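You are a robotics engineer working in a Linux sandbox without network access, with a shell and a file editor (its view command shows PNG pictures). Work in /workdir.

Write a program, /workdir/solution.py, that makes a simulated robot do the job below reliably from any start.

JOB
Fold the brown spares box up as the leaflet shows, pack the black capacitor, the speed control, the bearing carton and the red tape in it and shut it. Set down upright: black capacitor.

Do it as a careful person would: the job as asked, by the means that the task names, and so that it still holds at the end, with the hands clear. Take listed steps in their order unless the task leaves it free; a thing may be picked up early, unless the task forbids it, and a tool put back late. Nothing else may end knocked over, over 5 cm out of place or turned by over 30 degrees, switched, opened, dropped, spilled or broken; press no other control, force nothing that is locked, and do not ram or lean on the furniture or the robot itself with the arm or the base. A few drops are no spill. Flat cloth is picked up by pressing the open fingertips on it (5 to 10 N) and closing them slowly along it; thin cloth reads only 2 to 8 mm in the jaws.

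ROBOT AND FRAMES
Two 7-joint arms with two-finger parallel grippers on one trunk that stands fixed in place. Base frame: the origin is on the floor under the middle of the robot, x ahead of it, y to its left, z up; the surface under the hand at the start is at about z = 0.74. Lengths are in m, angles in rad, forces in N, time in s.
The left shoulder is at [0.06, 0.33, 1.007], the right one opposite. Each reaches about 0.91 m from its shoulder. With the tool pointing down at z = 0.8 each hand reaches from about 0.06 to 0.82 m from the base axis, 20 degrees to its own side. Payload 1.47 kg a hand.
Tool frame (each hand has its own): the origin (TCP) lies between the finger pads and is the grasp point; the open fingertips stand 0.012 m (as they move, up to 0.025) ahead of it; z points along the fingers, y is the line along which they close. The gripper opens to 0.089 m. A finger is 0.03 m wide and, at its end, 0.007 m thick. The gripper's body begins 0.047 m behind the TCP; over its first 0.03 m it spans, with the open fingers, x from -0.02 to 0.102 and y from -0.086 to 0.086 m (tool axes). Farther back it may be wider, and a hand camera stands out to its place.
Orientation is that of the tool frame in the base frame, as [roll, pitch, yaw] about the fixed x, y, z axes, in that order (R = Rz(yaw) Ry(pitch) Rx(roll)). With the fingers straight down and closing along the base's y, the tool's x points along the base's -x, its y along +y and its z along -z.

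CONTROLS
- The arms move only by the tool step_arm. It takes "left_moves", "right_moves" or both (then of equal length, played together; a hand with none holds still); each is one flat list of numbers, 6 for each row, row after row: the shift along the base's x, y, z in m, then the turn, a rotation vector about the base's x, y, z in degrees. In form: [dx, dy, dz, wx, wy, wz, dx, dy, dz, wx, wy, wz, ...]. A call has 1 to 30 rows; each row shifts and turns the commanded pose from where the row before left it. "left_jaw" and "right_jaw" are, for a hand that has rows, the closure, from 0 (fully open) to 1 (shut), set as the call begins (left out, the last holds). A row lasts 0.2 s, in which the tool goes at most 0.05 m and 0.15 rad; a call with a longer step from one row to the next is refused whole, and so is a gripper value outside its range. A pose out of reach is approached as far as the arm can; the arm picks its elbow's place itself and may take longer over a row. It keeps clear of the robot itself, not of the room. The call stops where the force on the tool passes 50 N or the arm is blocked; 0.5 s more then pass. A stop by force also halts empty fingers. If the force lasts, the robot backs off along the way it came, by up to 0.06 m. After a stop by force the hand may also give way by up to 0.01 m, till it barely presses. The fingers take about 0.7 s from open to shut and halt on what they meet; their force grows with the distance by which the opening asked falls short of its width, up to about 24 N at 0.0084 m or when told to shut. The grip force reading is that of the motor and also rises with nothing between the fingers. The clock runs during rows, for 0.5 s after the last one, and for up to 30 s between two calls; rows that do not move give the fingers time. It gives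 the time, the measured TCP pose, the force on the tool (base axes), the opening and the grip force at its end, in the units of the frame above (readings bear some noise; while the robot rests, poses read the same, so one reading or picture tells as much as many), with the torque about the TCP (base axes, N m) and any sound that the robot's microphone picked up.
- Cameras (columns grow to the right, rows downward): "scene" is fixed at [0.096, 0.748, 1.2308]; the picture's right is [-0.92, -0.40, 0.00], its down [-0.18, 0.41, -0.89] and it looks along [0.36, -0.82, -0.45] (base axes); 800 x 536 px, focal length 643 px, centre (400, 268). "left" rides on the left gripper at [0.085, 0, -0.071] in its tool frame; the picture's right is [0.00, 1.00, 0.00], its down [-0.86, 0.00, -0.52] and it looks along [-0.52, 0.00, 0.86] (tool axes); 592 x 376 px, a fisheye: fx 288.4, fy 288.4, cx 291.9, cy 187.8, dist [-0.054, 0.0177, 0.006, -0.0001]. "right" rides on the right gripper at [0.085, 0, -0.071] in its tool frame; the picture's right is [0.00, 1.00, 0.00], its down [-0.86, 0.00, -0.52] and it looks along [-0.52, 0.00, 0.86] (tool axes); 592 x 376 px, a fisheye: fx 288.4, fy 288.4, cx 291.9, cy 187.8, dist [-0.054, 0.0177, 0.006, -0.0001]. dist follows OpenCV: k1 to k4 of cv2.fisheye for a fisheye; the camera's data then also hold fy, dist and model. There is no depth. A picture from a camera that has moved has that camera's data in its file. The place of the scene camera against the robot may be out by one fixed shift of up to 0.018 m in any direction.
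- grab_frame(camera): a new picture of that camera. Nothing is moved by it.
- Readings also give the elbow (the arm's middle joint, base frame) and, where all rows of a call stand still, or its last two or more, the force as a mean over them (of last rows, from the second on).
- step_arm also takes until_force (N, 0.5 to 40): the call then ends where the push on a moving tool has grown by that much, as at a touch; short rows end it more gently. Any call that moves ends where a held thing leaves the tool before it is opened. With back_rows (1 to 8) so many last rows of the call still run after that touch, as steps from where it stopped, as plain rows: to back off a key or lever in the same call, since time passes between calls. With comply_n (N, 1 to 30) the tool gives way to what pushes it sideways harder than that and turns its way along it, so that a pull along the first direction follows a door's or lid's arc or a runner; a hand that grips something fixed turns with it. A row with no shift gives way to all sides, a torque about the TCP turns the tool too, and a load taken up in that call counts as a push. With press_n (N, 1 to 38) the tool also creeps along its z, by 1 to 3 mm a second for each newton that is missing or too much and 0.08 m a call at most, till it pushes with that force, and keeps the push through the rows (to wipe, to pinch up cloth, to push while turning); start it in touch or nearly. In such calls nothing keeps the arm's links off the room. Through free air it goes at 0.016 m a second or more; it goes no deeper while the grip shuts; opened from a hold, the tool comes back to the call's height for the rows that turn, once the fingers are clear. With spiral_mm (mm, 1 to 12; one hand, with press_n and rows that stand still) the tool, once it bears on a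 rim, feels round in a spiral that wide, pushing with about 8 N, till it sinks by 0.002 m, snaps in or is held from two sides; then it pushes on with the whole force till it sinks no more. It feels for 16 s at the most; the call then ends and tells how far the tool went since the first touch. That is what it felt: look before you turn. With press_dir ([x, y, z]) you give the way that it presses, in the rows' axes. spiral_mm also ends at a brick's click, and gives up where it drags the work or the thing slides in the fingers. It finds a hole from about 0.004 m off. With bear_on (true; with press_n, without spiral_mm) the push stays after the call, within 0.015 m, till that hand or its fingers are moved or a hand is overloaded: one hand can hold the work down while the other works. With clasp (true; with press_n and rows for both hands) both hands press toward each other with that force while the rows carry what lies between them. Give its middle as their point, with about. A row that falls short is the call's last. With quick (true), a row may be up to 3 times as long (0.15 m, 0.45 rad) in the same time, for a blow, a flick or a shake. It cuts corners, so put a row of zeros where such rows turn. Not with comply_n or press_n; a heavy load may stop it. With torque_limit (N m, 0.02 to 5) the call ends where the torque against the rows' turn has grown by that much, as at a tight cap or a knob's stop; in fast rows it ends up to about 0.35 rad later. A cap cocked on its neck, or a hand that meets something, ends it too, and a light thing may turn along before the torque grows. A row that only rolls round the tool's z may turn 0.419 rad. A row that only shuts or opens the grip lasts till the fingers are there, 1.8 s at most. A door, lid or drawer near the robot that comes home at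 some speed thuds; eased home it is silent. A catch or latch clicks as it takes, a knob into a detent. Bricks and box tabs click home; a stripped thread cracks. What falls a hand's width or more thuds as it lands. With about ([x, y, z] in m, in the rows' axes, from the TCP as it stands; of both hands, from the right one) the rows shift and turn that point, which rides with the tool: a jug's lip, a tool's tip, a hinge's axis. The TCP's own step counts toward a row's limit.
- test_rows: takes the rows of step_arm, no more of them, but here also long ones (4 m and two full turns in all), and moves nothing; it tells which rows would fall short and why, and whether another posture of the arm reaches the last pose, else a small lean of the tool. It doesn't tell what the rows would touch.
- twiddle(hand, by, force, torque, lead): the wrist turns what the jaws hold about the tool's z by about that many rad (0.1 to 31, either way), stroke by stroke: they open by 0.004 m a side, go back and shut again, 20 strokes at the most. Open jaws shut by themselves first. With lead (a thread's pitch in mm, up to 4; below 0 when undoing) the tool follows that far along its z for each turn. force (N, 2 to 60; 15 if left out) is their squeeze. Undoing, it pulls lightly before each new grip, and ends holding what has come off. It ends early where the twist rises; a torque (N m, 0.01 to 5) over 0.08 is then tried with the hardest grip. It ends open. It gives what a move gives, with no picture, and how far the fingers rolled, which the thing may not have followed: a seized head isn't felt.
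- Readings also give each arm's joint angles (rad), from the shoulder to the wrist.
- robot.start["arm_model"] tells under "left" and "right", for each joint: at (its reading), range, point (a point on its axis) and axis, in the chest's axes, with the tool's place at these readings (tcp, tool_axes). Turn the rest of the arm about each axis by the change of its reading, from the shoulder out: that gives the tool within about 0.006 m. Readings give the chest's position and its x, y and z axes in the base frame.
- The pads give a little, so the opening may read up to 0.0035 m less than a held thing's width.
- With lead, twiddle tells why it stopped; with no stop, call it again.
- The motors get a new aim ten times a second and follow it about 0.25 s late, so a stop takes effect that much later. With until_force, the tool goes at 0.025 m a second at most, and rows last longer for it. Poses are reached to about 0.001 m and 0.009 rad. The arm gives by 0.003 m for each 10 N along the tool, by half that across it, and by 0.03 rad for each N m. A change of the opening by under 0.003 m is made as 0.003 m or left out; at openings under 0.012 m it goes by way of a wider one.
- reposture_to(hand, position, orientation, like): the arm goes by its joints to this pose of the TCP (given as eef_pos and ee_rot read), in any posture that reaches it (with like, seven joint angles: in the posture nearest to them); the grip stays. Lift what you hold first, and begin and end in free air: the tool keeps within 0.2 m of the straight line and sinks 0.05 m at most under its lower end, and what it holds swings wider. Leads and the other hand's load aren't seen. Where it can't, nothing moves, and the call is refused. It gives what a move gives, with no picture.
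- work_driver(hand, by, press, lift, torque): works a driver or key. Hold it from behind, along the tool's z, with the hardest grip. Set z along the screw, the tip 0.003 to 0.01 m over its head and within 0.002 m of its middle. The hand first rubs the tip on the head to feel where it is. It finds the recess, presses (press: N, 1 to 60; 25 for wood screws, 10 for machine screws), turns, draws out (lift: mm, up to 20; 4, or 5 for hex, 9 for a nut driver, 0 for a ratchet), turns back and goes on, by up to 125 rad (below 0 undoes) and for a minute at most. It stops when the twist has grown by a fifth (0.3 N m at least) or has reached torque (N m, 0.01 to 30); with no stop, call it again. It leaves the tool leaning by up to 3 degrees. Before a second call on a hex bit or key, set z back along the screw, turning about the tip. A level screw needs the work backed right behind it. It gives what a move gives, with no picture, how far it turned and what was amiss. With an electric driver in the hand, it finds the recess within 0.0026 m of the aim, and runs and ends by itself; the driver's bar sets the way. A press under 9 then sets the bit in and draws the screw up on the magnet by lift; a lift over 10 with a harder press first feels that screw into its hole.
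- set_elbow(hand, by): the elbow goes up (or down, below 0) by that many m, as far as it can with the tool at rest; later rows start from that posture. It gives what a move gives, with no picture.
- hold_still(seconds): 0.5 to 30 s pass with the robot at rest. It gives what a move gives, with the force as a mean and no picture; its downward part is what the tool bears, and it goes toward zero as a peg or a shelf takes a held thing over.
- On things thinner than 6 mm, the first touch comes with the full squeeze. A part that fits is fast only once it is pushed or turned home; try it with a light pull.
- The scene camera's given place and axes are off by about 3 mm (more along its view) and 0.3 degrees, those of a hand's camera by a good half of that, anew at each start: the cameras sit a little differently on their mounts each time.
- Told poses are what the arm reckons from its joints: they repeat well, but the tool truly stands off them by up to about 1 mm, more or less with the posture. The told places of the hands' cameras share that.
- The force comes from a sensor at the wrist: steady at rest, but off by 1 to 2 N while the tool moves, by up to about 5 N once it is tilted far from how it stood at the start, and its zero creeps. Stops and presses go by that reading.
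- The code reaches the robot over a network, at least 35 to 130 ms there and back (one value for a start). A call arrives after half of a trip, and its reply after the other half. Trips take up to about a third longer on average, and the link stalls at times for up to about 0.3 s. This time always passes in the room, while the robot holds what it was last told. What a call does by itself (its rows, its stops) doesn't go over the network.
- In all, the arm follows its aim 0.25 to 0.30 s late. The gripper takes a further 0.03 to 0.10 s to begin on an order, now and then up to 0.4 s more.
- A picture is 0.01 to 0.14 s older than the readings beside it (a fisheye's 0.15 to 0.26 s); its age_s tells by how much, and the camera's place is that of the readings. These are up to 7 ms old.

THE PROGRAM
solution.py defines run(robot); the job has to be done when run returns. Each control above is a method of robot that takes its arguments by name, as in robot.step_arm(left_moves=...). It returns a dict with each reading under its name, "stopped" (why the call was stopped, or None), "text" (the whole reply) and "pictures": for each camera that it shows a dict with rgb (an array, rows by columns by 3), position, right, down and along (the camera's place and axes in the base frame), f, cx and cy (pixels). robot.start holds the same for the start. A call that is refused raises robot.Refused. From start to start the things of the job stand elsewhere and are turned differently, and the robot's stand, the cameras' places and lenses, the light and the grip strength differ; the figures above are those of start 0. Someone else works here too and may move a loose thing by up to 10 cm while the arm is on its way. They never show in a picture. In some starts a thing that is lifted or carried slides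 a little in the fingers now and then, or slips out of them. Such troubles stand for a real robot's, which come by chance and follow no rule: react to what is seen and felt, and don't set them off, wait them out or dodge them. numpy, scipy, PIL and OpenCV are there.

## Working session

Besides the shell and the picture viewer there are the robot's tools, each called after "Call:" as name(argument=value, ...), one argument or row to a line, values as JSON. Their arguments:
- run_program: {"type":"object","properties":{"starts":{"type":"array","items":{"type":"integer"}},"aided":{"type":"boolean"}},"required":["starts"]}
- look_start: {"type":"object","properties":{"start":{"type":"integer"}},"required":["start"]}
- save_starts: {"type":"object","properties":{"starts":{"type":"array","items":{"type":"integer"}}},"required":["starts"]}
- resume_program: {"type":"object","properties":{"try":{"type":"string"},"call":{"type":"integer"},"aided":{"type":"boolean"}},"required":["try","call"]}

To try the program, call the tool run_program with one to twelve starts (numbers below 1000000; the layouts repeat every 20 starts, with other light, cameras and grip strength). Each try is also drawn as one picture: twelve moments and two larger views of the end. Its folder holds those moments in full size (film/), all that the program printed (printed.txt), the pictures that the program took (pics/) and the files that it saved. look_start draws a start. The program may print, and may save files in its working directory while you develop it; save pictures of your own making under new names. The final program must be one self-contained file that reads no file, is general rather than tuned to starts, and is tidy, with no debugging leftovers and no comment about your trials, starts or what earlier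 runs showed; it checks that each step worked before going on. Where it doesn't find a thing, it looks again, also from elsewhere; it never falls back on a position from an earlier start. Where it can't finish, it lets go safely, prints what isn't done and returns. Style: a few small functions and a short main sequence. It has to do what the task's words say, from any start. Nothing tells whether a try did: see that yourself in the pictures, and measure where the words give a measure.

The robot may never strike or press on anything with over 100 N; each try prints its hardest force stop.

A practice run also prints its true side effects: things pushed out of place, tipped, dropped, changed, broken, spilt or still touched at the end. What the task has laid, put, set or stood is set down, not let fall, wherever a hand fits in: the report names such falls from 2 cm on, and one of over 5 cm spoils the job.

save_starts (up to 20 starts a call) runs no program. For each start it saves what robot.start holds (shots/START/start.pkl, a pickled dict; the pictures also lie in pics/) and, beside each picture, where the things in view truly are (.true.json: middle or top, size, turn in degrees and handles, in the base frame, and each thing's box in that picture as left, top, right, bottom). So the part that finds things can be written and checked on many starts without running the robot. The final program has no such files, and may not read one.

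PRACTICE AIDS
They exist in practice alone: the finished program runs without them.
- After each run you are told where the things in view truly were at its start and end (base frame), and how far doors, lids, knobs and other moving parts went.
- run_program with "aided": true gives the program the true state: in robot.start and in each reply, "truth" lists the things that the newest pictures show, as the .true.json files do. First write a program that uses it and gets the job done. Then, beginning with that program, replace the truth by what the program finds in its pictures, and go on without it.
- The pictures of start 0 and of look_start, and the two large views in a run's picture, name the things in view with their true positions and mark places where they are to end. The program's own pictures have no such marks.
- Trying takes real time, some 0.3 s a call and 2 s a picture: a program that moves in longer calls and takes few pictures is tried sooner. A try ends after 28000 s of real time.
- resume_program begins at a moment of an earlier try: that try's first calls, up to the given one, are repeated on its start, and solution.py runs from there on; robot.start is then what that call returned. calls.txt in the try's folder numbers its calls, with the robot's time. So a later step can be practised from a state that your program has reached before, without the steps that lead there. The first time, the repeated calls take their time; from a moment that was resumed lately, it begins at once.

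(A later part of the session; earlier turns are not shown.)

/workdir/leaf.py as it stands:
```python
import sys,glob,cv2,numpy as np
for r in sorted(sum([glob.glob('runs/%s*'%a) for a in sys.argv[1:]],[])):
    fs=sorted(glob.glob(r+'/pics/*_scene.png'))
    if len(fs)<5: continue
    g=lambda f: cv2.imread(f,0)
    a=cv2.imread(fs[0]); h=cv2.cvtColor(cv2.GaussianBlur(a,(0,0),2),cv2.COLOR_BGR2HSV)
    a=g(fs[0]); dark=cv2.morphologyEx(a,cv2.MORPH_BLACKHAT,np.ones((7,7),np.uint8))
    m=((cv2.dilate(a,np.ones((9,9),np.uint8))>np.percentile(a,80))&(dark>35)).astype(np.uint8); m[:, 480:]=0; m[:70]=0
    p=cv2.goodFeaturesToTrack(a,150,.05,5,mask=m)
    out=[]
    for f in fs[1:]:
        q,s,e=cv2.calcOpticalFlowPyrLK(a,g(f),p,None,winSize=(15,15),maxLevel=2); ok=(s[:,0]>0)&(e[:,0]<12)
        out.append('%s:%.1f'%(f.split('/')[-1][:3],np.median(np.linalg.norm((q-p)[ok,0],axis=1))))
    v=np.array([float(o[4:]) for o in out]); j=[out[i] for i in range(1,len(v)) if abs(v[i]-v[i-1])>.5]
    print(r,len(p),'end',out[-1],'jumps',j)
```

Call:
run_program(
  starts=[4406,4503,4605,4707,4808,4909],
)

```text
start 4406: the program ran to its end; ended at 977 s after 495 calls; force stops 0; side effects: none; picture: runs/078_start4406/film.png
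truly, at the start (base frame, m): brown spares box middle [0.601, 0.2, 0.741], turned -156.0 degrees; black capacitor middle [0.569, -0.375, 0.768], turned -13.0 degrees; brown spares box inside top [0.601, 0.199, 0.743], turned -156.0 degrees; speed control middle [0.682, -0.301, 0.77], turned -24.0 degrees; bearing carton middle [0.602, -0.275, 0.764], turned -10.0 degrees; red tape middle [0.65, -0.398, 0.761], turned -18.0 degrees; brown spares box right side middle [0.491, 0.151, 0.741], turned to 0.0 degrees (shut 90.0, open 0.0); brown spares box right front ear middle [0.447, 0.249, 0.741], turned to -0.0 degrees (shut 90.0, open 0.0); brown spares box right back ear middle [0.534, 0.055, 0.741], turned to 0.0 degrees (shut 90.0, open 0.0); brown spares box front wall middle [0.557, 0.297, 0.741], turned to -0.0 degrees (shut 90.0, open 0.0); brown spares box back wall middle [0.644, 0.104, 0.741], turned to -0.0 degrees (shut 90.0, open 0.0); brown spares box wall top middle [0.546, 0.322, 0.741], turned to -0.0 degrees (shut 90.0, open 0.0); brown spares box right lid wing middle [0.586, -0.036, 0.741], turned to 0.0 degrees (shut 90.0, open 0.0); brown spares box inner wall middle [0.535, 0.346, 0.741], turned to 0.0 degrees (shut 90.0, open 0.0); brown spares box lid middle [0.685, 0.012, 0.741], turned to 0.0 degrees (shut 90.0, open 0.0); brown spares box left side middle [0.711, 0.25, 0.741], turned to 0.0 degrees (shut 90.0, open 0.0)
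truly, at the end (base frame, m): brown spares box middle [0.546, 0.156, 0.741], turned -166.0 degrees; brown spares box inside top [0.546, 0.154, 0.743], turned -166.0 degrees; brown spares box wall top middle [0.527, 0.232, 0.79], turned to 86.8 degrees (shut 90.0, open 0.0); brown spares box front wall middle [0.527, 0.236, 0.766], turned to 89.4 degrees (shut 90.0, open 0.0); brown spares box inner wall middle [0.528, 0.229, 0.766], turned to 92.3 degrees (shut 90.0, open 0.0); brown spares box lid flap middle [0.53, 0.223, 0.763], turned to 95.0 degrees (shut 90.0, open 0.0); brown spares box back wall middle [0.565, 0.077, 0.766], turned to 90.5 degrees (shut 90.0, open 0.0); brown spares box lid middle [0.547, 0.152, 0.786], turned to 92.0 degrees (shut 90.0, open 0.0); brown spares box left back ear middle [0.632, 0.097, 0.766], turned to 91.8 degrees (shut 90.0, open 0.0); brown spares box left lid wing middle [0.637, 0.176, 0.768], turned to 87.8 degrees (shut 90.0, open 0.0); brown spares box left side middle [0.64, 0.179, 0.766], turned to 89.5 degrees (shut 90.0, open 0.0); brown spares box right lid wing middle [0.456, 0.132, 0.768], turned to 87.8 degrees (shut 90.0, open 0.0); brown spares box right side middle [0.452, 0.133, 0.766], turned to 89.5 degrees (shut 90.0, open 0.0); spares board middle [0.626, -0.336, 0.746], turned -18.0 degrees
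truly, parts that move: brown spares box right side turns from 90 (shut) to 0 (open) degrees: 0 at the start, 0 to 138.4 on the way, 89.5 at the end; brown spares box right front ear turns from 90 (shut) to 0 (open) degrees: -0 at the start, -8 to 172 on the way, 89.6 at the end; brown spares box right back ear turns from 90 (shut) to 0 (open) degrees: 0 at the start, -7.9 to 172 on the way, 91.9 at the end; brown spares box front wall turns from 90 (shut) to 0 (open) degrees: -0 at the start, -0 to 90.5 on the way, 89.4 at the end; brown spares box back wall turns from 90 (shut) to 0 (open) degrees: -0 at the start, -0.5 to 90.6 on the way, 90.5 at the end; brown spares box wall top turns from 90 (shut) to 0 (open) degrees: -0 at the start, -0 to 97.7 on the way, 86.8 at the end; brown spares box right lid wing turns from 90 (shut) to 0 (open) degrees: 0 at the start, 0 to 98.7 on the way, 87.8 at the end; brown spares box inner wall turns from 90 (shut) to 0 (open) degrees: 0 at the start, 0 to 109.7 on the way, 92.3 at the end

start 4503: the program ran to its end; ended at 975 s after 506 calls; force stops 0; side effects: none; picture: runs/078_start4503/film.png
truly, at the start (base frame, m): brown spares box middle [0.589, 0.152, 0.741], turned 166.0 degrees; black capacitor middle [0.624, -0.295, 0.768], turned -155.0 degrees; brown spares box inside top [0.588, 0.15, 0.743], turned 166.0 degrees; speed control middle [0.58, -0.422, 0.77], turned -166.0 degrees; bearing carton middle [0.659, -0.394, 0.764], turned -152.0 degrees; red tape middle [0.546, -0.326, 0.761], turned -160.0 degrees; brown spares box right back ear middle [0.446, 0.079, 0.741], turned to 0.0 degrees (shut 90.0, open 0.0); brown spares box right side middle [0.472, 0.182, 0.741],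 turned to 0.0 degrees (shut 90.0, open 0.0); brown spares box right lid wing middle [0.43, -0.024, 0.741], turned to 0.0 degrees (shut 90.0, open 0.0); spares board middle [0.603, -0.361, 0.746], turned -160.0 degrees; brown spares box lid flap middle [0.515, -0.141, 0.741], turned to 0.0 degrees (shut 90.0, open 0.0); brown spares box back wall middle [0.563, 0.049, 0.741], turned to -0.0 degrees (shut 90.0, open 0.0); brown spares box lid middle [0.538, -0.048, 0.741], turned to 0.0 degrees (shut 90.0, open 0.0); brown spares box right front ear middle [0.498, 0.286, 0.741], turned to -0.0 degrees (shut 90.0, open 0.0); brown spares box front wall middle [0.615, 0.254, 0.741], turned to -0.0 degrees (shut 90.0, open 0.0)
truly, at the end (base frame, m): brown spares box middle [0.497, 0.155, 0.741], turned -166.0 degrees; brown spares box inside top [0.497, 0.154, 0.743], turned -166.0 degrees; brown spares box wall top middle [0.477, 0.232, 0.79], turned to 85.8 degrees (shut 90.0, open 0.0); brown spares box front wall middle [0.477, 0.235, 0.766], turned to 89.4 degrees (shut 90.0, open 0.0); brown spares box inner wall middle [0.478, 0.228, 0.766], turned to 93.3 degrees (shut 90.0, open 0.0); brown spares box lid flap middle [0.48, 0.223, 0.763], turned to 94.5 degrees (shut 90.0, open 0.0); brown spares box back wall middle [0.516, 0.076, 0.766], turned to 90.5 degrees (shut 90.0, open 0.0); brown spares box lid middle [0.498, 0.151, 0.786], turned to 92.0 degrees (shut 90.0, open 0.0); brown spares box left back ear middle [0.583, 0.097, 0.766], turned to 90.0 degrees (shut 90.0, open 0.0); brown spares box left lid wing middle [0.587, 0.176, 0.768], turned to 87.8 degrees (shut 90.0, open 0.0); brown spares box left side middle [0.59, 0.179, 0.766], turned to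 89.5 degrees (shut 90.0, open 0.0); brown spares box right side middle [0.403, 0.132, 0.766], turned to 89.5 degrees (shut 90.0, open 0.0); box leaflet middle [0.877, 0.027, 0.873], turned -99.0 degrees; spares board middle [0.603, -0.361, 0.746], turned -160.0 degrees
truly, parts that move: brown spares box right back ear turns from 90 (shut) to 0 (open) degrees: 0 at the start, -6.5 to 172 on the way, 90 at the end; brown spares box right side turns from 90 (shut) to 0 (open) degrees: 0 at the start, 0 to 137.7 on the way, 89.5 at the end; brown spares box right lid wing turns from 90 (shut) to 0 (open) degrees: 0 at the start, -0.1 to 97.7 on the way, 87.8 at the end; brown spares box lid flap turns from 90 (shut) to 0 (open) degrees: 0 at the start, 0 to 172 on the way, 94.5 at the end; brown spares box back wall turns from 90 (shut) to 0 (open) degrees: -0 at the start, -0.3 to 90.5 on the way, 90.5 at the end; brown spares box lid turns from 90 (shut) to 0 (open) degrees: 0 at the start, -1.3 to 92 on the way, 92 at the end; brown spares box right front ear turns from 90 (shut) to 0 (open) degrees: -0 at the start, -6.5 to 172 on the way, 89.6 at the end; brown spares box front wall turns from 90 (shut) to 0 (open) degrees: -0 at the start, -0 to 90.5 on the way, 89.4 at the end

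start 4605: the program ran to its end; ended at 989 s after 506 calls; force stops 0; side effects: none; picture: runs/078_start4605/film.png
truly, at the start (base frame, m): brown spares box middle [0.473, 0.209, 0.741], turned 164.0 degrees; black capacitor middle [0.57, -0.35, 0.768], turned -30.0 degrees; brown spares box inside top [0.473, 0.207, 0.743], turned 164.0 degrees; speed control middle [0.699, -0.313, 0.77], turned -41.0 degrees; bearing carton middle [0.63, -0.264, 0.764], turned -27.0 degrees; red tape middle [0.64, -0.396, 0.761], turned -35.0 degrees; spares board middle [0.636, -0.329, 0.746], turned -35.0 degrees; brown spares box back wall middle [0.444, 0.107, 0.741], turned to -0.0 degrees (shut 90.0, open 0.0); brown spares box lid middle [0.416, 0.011, 0.741], turned to -0.0 degrees (shut 90.0, open 0.0); brown spares box right back ear middle [0.329, 0.141, 0.741], turned to 0.0 degrees (shut 90.0, open 0.0); brown spares box right lid wing middle [0.309, 0.038, 0.741], turned to 0.0 degrees (shut 90.0, open 0.0); brown spares box lid flap middle [0.39, -0.082, 0.741], turned to 0.0 degrees (shut 90.0, open 0.0); brown spares box right side middle [0.357, 0.242, 0.741], turned to -0.0 degrees (shut 90.0, open 0.0); brown spares box left lid wing middle [0.522, -0.023, 0.741], turned to 0.0 degrees (shut 90.0, open 0.0); brown spares box left back ear middle [0.56, 0.074, 0.741], turned to 0.0 degrees (shut 90.0, open 0.0); brown spares box left side middle [0.589, 0.175, 0.741], turned to 0.0 degrees (shut 90.0, open 0.0)
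truly, at the end (base frame, m): brown spares box middle [0.457, 0.154, 0.741], turned -166.0 degrees; brown spares box inside top [0.457, 0.152, 0.743], turned -166.0 degrees; brown spares box wall top middle [0.438, 0.23, 0.79], turned to 85.7 degrees (shut 90.0, open 0.0); brown spares box front wall middle [0.437, 0.233, 0.766], turned to 89.4 degrees (shut 90.0, open 0.0); brown spares box inner wall middle [0.438, 0.226, 0.766], turned to 93.4 degrees (shut 90.0, open 0.0); brown spares box lid flap middle [0.44, 0.221, 0.763], turned to 94.6 degrees (shut 90.0, open 0.0); brown spares box back wall middle [0.476, 0.075, 0.766], turned to 90.5 degrees (shut 90.0, open 0.0); brown spares box lid middle [0.458, 0.149, 0.786], turned to 92.0 degrees (shut 90.0, open 0.0); brown spares box left lid wing middle [0.547, 0.174, 0.768], turned to 87.8 degrees (shut 90.0, open 0.0); brown spares box left side middle [0.55, 0.177, 0.766], turned to 89.5 degrees (shut 90.0, open 0.0); brown spares box right lid wing middle [0.367, 0.129, 0.768], turned to 87.8 degrees (shut 90.0, open 0.0); brown spares box right side middle [0.363, 0.13, 0.766], turned to 89.5 degrees (shut 90.0, open 0.0); box leaflet middle [0.809, 0.136, 0.873], turned -99.0 degrees; spares board middle [0.636, -0.329, 0.746], turned -35.0 degrees
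truly, parts that move: brown spares box back wall turns from 90 (shut) to 0 (open) degrees: -0 at the start, -0.3 to 90.5 on the way, 90.5 at the end; brown spares box lid turns from 90 (shut) to 0 (open) degrees: -0 at the start, -1.4 to 92 on the way, 92 at the end; brown spares box right back ear turns from 90 (shut) to 0 (open) degrees: 0 at the start, -7.9 to 172 on the way, 90 at the end; brown spares box right lid wing turns from 90 (shut) to 0 (open) degrees: 0 at the start, 0 to 98.8 on the way, 87.8 at the end; brown spares box lid flap turns from 90 (shut) to 0 (open) degrees: 0 at the start, 0 to 172 on the way, 94.6 at the end; brown spares box right side turns from 90 (shut) to 0 (open) degrees: -0 at the start, -0 to 138.4 on the way, 89.5 at the end; brown spares box left lid wing turns from 90 (shut) to 0 (open) degrees: 0 at the start, 0 to 98.7 on the way, 87.8 at the end; brown spares box left back ear turns from 90 (shut) to 0 (open) degrees: 0 at the start, -12.4 to 172 on the way, 90 at the end
pack: the black capacitor is no longer where it was

start 4707: the program ran to its end; ended at 979 s after 489 calls; force stops 0; side effects: none; picture: runs/078_start4707/film.png
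truly, at the start (base frame, m): brown spares box middle [0.52, 0.246, 0.741], turned -4.0 degrees; black capacitor middle [0.687, -0.162, 0.768], turned -180.0 degrees; brown spares box inside top [0.52, 0.248, 0.743], turned -4.0 degrees; speed control middle [0.595, -0.259, 0.77], turned 169.0 degrees; bearing carton middle [0.679, -0.266, 0.764], turned -177.0 degrees; red tape middle [0.603, -0.158, 0.761], turned 175.0 degrees; brown spares box front wall middle [0.512, 0.141, 0.741], turned to -0.0 degrees (shut 90.0, open 0.0); brown spares box wall top middle [0.51, 0.114, 0.741], turned to -0.0 degrees (shut 90.0, open 0.0); brown spares box right side middle [0.64, 0.238, 0.741], turned to 0.0 degrees (shut 90.0, open 0.0); brown spares box inner wall middle [0.509, 0.087, 0.741], turned to -0.0 degrees (shut 90.0, open 0.0); brown spares box left side middle [0.4, 0.255, 0.741], turned to 0.0 degrees (shut 90.0, open 0.0); brown spares box right front ear middle [0.632, 0.131, 0.741], turned to -0.0 degrees (shut 90.0, open 0.0); brown spares box back wall middle [0.527, 0.352, 0.741], turned to -0.0 degrees (shut 90.0, open 0.0); brown spares box left front ear middle [0.392, 0.148, 0.741], turned to -0.0 degrees (shut 90.0, open 0.0); brown spares box right back ear middle [0.647, 0.343, 0.741], turned to 0.0 degrees (shut 90.0, open 0.0); brown spares box left back ear middle [0.407, 0.36, 0.741], turned to 0.0 degrees (shut 90.0, open 0.0)
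truly, at the end (base frame, m): brown spares box middle [0.494, 0.148, 0.741], turned 15.0 degrees; brown spares box inside top [0.494, 0.149, 0.743], turned 15.0 degrees; brown spares box wall top middle [0.515, 0.072, 0.79], turned to 86.0 degrees (shut 90.0, open 0.0); brown spares box back wall middle [0.473, 0.226, 0.766], turned to 90.6 degrees (shut 90.0, open 0.0); brown spares box lid middle [0.493, 0.152, 0.786], turned to 91.9 degrees (shut 90.0, open 0.0); brown spares box front wall middle [0.516, 0.069, 0.766], turned to 89.4 degrees (shut 90.0, open 0.0); brown spares box inner wall middle [0.514, 0.076, 0.766], turned to 93.2 degrees (shut 90.0, open 0.0); brown spares box lid flap middle [0.513, 0.081, 0.763], turned to 94.6 degrees (shut 90.0, open 0.0); brown spares box right lid wing middle [0.583, 0.175, 0.768], turned to 87.8 degrees (shut 90.0, open 0.0); brown spares box right side middle [0.587, 0.174, 0.766], turned to 89.6 degrees (shut 90.0, open 0.0); brown spares box right front ear middle [0.58, 0.09, 0.766], turned to 89.6 degrees (shut 90.0, open 0.0); brown spares box left lid wing middle [0.404, 0.125, 0.768], turned to 87.8 degrees (shut 90.0, open 0.0); brown spares box left side middle [0.401, 0.122, 0.766], turned to 89.6 degrees (shut 90.0, open 0.0); spares board middle [0.641, -0.213, 0.746], turned 175.0 degrees
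truly, parts that move: brown spares box front wall turns from 90 (shut) to 0 (open) degrees: -0 at the start, -0 to 90.8 on the way, 89.4 at the end; brown spares box wall top turns from 90 (shut) to 0 (open) degrees: -0 at the start, -0 to 98.2 on the way, 86 at the end; brown spares box right side turns from 90 (shut) to 0 (open) degrees: 0 at the start, -0.1 to 139.5 on the way, 89.6 at the end; brown spares box inner wall turns from 90 (shut) to 0 (open) degrees: -0 at the start, -0 to 109.1 on the way, 93.2 at the end; brown spares box left side turns from 90 (shut) to 0 (open) degrees: 0 at the start, 0 to 138.8 on the way, 89.6 at the end; brown spares box right front ear turns from 90 (shut) to 0 (open) degrees: -0 at the start, -10.4 to 172 on the way, 89.6 at the end; brown spares box back wall turns from 90 (shut) to 0 (open) degrees: -0 at the start, -0.5 to 90.6 on the way, 90.6 at the end; brown spares box left front ear turns from 90 (shut) to 0 (open) degrees: -0 at the start, -9 to 172 on the way, 89.6 at the end

start 4808: the program ran to its end; ended at 990 s after 510 calls; force stops 0; side effects: none; picture: runs/078_start4808/film.png
truly, at the start (base frame, m): brown spares box middle [0.464, 0.246, 0.741], turned 167.0 degrees; black capacitor middle [0.499, -0.335, 0.768], turned 128.0 degrees; brown spares box inside top [0.463, 0.244, 0.743], turned 167.0 degrees; speed control middle [0.365, -0.321, 0.77], turned 117.0 degrees; bearing carton middle [0.411, -0.392, 0.764], turned 131.0 degrees; red tape middle [0.451, -0.266, 0.761], turned 123.0 degrees; brown spares box back wall middle [0.44, 0.143, 0.741], turned to -0.0 degrees (shut 90.0, open 0.0); spares board middle [0.43, -0.329, 0.746], turned 123.0 degrees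; brown spares box lid middle [0.417, 0.045, 0.741], turned to 0.0 degrees (shut 90.0, open 0.0); brown spares box left back ear middle [0.557, 0.116, 0.741], turned to 0.0 degrees (shut 90.0, open 0.0); brown spares box left lid wing middle [0.524, 0.017, 0.741], turned to 0.0 degrees (shut 90.0, open 0.0); brown spares box right back ear middle [0.323, 0.171, 0.741], turned to 0.0 degrees (shut 90.0, open 0.0); brown spares box right lid wing middle [0.309, 0.067, 0.741], turned to 0.0 degrees (shut 90.0, open 0.0); brown spares box lid flap middle [0.395, -0.048, 0.741], turned to 0.0 degrees (shut 90.0, open 0.0); brown spares box left side middle [0.581, 0.219, 0.741], turned to 0.0 degrees (shut 90.0, open 0.0); brown spares box right side middle [0.346, 0.274, 0.741], turned to 0.0 degrees (shut 90.0, open 0.0)
truly, at the end (base frame, m): brown spares box middle [0.459, 0.153, 0.741], turned -166.0 degrees; brown spares box inside top [0.46, 0.152, 0.743], turned -166.0 degrees; brown spares box wall top middle [0.44, 0.229, 0.79], turned to 85.1 degrees (shut 90.0, open 0.0); brown spares box front wall middle [0.439, 0.232, 0.766], turned to 89.4 degrees (shut 90.0, open 0.0); brown spares box inner wall middle [0.441, 0.226, 0.766], turned to 94.0 degrees (shut 90.0, open 0.0); brown spares box lid flap middle [0.442, 0.22, 0.763], turned to 94.7 degrees (shut 90.0, open 0.0); brown spares box back wall middle [0.479, 0.074, 0.766], turned to 90.6 degrees (shut 90.0, open 0.0); brown spares box lid middle [0.46, 0.149, 0.786], turned to 92.0 degrees (shut 90.0, open 0.0); brown spares box left lid wing middle [0.55, 0.174, 0.768], turned to 87.8 degrees (shut 90.0, open 0.0); brown spares box left side middle [0.553, 0.177, 0.766], turned to 89.6 degrees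 (shut 90.0, open 0.0); brown spares box right side middle [0.366, 0.129, 0.766], turned to 89.6 degrees (shut 90.0, open 0.0); box leaflet middle [0.804, 0.066, 0.873], turned -109.0 degrees; spares board middle [0.43, -0.329, 0.746], turned 123.0 degrees
truly, parts that move: brown spares box back wall turns from 90 (shut) to 0 (open) degrees: -0 at the start, -0.1 to 90.6 on the way, 90.6 at the end; brown spares box lid turns from 90 (shut) to 0 (open) degrees: 0 at the start, -1 to 92 on the way, 92 at the end; brown spares box left back ear turns from 90 (shut) to 0 (open) degrees: 0 at the start, -13.9 to 172 on the way, 94.5 at the end; brown spares box left lid wing turns from 90 (shut) to 0 (open) degrees: 0 at the start, 0 to 99.1 on the way, 87.8 at the end; brown spares box right back ear turns from 90 (shut) to 0 (open) degrees: 0 at the start, -12.8 to 172 on the way, 92.7 at the end; brown spares box right lid wing turns from 90 (shut) to 0 (open) degrees: 0 at the start, 0 to 99.6 on the way, 87.8 at the end; brown spares box lid flap turns from 90 (shut) to 0 (open) degrees: 0 at the start, 0 to 172 on the way, 94.7 at the end; brown spares box left side turns from 90 (shut) to 0 (open) degrees: 0 at the start, -0.1 to 141.2 on the way, 89.6 at the end

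start 4909: the program ran to its end; ended at 1237 s after 637 calls; force stops 0; side effects: none; picture: runs/078_start4909/film.png
truly, at the start (base frame, m): brown spares box middle [0.487, 0.237, 0.741], turned -169.0 degrees; black capacitor middle [0.529, -0.232, 0.768], turned 149.0 degrees; brown spares box inside top [0.488, 0.236, 0.743], turned -169.0 degrees; speed control middle [0.4, -0.268, 0.77], turned 138.0 degrees; bearing carton middle [0.468, -0.317, 0.764], turned 152.0 degrees; red tape middle [0.46, -0.185, 0.761], turned 144.0 degrees; spares board middle [0.463, -0.252, 0.746], turned 144.0 degrees; brown spares box right back ear middle [0.39, 0.11, 0.741], turned to 0.0 degrees (shut 90.0, open 0.0); brown spares box back wall middle [0.508, 0.134, 0.741], turned to -0.0 degrees (shut 90.0, open 0.0); brown spares box right side middle [0.369, 0.213, 0.741], turned to 0.0 degrees (shut 90.0, open 0.0); brown spares box lid flap middle [0.547, -0.059, 0.741], turned to 0.0 degrees (shut 90.0, open 0.0); brown spares box right lid wing middle [0.42, 0.01, 0.741], turned to 0.0 degrees (shut 90.0, open 0.0); brown spares box lid middle [0.528, 0.035, 0.741], turned to 0.0 degrees (shut 90.0, open 0.0); brown spares box left back ear middle [0.626, 0.158, 0.741], turned to 0.0 degrees (shut 90.0, open 0.0); brown spares box right front ear middle [0.348, 0.319, 0.741], turned to -0.0 degrees (shut 90.0, open 0.0); brown spares box front wall middle [0.466, 0.341, 0.741], turned to -0.0 degrees (shut 90.0, open 0.0)
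truly, at the end (base frame, m): brown spares box middle [0.457, 0.157, 0.741], turned -168.0 degrees; brown spares box inside top [0.457, 0.155, 0.743], turned -168.0 degrees; brown spares box wall top middle [0.44, 0.234, 0.79], turned to 87.4 degrees (shut 90.0, open 0.0); brown spares box front wall middle [0.439, 0.237, 0.766], turned to 89.4 degrees (shut 90.0, open 0.0); brown spares box inner wall middle [0.441, 0.23, 0.766], turned to 91.7 degrees (shut 90.0, open 0.0); brown spares box lid flap middle [0.442, 0.225, 0.763], turned to 94.6 degrees (shut 90.0, open 0.0); brown spares box back wall middle [0.474, 0.078, 0.766], turned to 90.5 degrees (shut 90.0, open 0.0); brown spares box lid middle [0.458, 0.153, 0.786], turned to 92.0 degrees (shut 90.0, open 0.0); brown spares box left lid wing middle [0.548, 0.175, 0.768], turned to 87.8 degrees (shut 90.0, open 0.0); brown spares box left side middle [0.551, 0.178, 0.766], turned to 89.5 degrees (shut 90.0, open 0.0); brown spares box right side middle [0.362, 0.137, 0.766], turned to 89.5 degrees (shut 90.0, open 0.0); spares board middle [0.463, -0.252, 0.746], turned 144.0 degrees; box leaflet middle [0.838, 0.111, 0.873], turned -103.0 degrees
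truly, parts that move: brown spares box right back ear turns from 90 (shut) to 0 (open) degrees: 0 at the start, -6.7 to 172 on the way, 90.3 at the end; brown spares box back wall turns from 90 (shut) to 0 (open) degrees: -0 at the start, -0 to 90.5 on the way, 90.5 at the end; brown spares box right side turns from 90 (shut) to 0 (open) degrees: 0 at the start, 0 to 137.8 on the way, 89.5 at the end; brown spares box lid flap turns from 90 (shut) to 0 (open) degrees: 0 at the start, -0.5 to 172 on the way, 94.6 at the end; brown spares box right lid wing turns from 90 (shut) to 0 (open) degrees: 0 at the start, 0 to 97.1 on the way, 87.8 at the end; brown spares box lid turns from 90 (shut) to 0 (open) degrees: 0 at the start, -1.2 to 92 on the way, 92 at the end; brown spares box left back ear turns from 90 (shut) to 0 (open) degrees: 0 at the start, -13.4 to 172 on the way, 90.4 at the end; brown spares box right front ear turns from 90 (shut) to 0 (open) degrees: -0 at the start, -6.7 to 172 on the way, 89.6 at the end
pack: the bearing carton is no longer where it was
pack: stopped in row 8 (right hand): the held thing left the tool; the commanded pose is now the measured one
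```

```bash
cd /workdir && python3 inside.py 078; python3 leaf.py 078; cat runs/078_start4909/printed.txt; cat inside.py
```

```text
runs/078_start4406 137 end 539:0.0 jumps []
runs/078_start4503 150 end 551:0.0 jumps []
runs/078_start4605 150 end 551:0.0 jumps []
runs/078_start4707 126 end 535:0.0 jumps []
runs/078_start4808 121 end 553:0.0 jumps []
runs/078_start4909 150 end 682:0.0 jumps []
pack: the bearing carton is no longer where it was
pack: stopped in row 8 (right hand): the held thing left the tool; the commanded pose is now the measured one
"""inside.py RUN : crop of the tray in the last pictures before the lid is lowered"""
import sys,glob,json,cv2,numpy as np
out=[]
for r in sorted(glob.glob('runs/%s*'%sys.argv[1])):
    row=[]
    for cam in ('left','right'):
        f=sorted(glob.glob(r+'/pics/*_%s.png'%cam))[-3]
        im=cv2.imread(f)[0:260,130:460]; row.append(im)
    im=np.hstack(row); cv2.putText(im,r.split('start')[1],(5,20),0,.7,(0,255,0),2); out.append(im)
if len(out)%2: out.append(out[-1]*0)
cv2.imwrite('v/inside_%s.png'%sys.argv[1],np.vstack([np.hstack(out[i:i+2]) for i in range(0,len(out),2)]))
```

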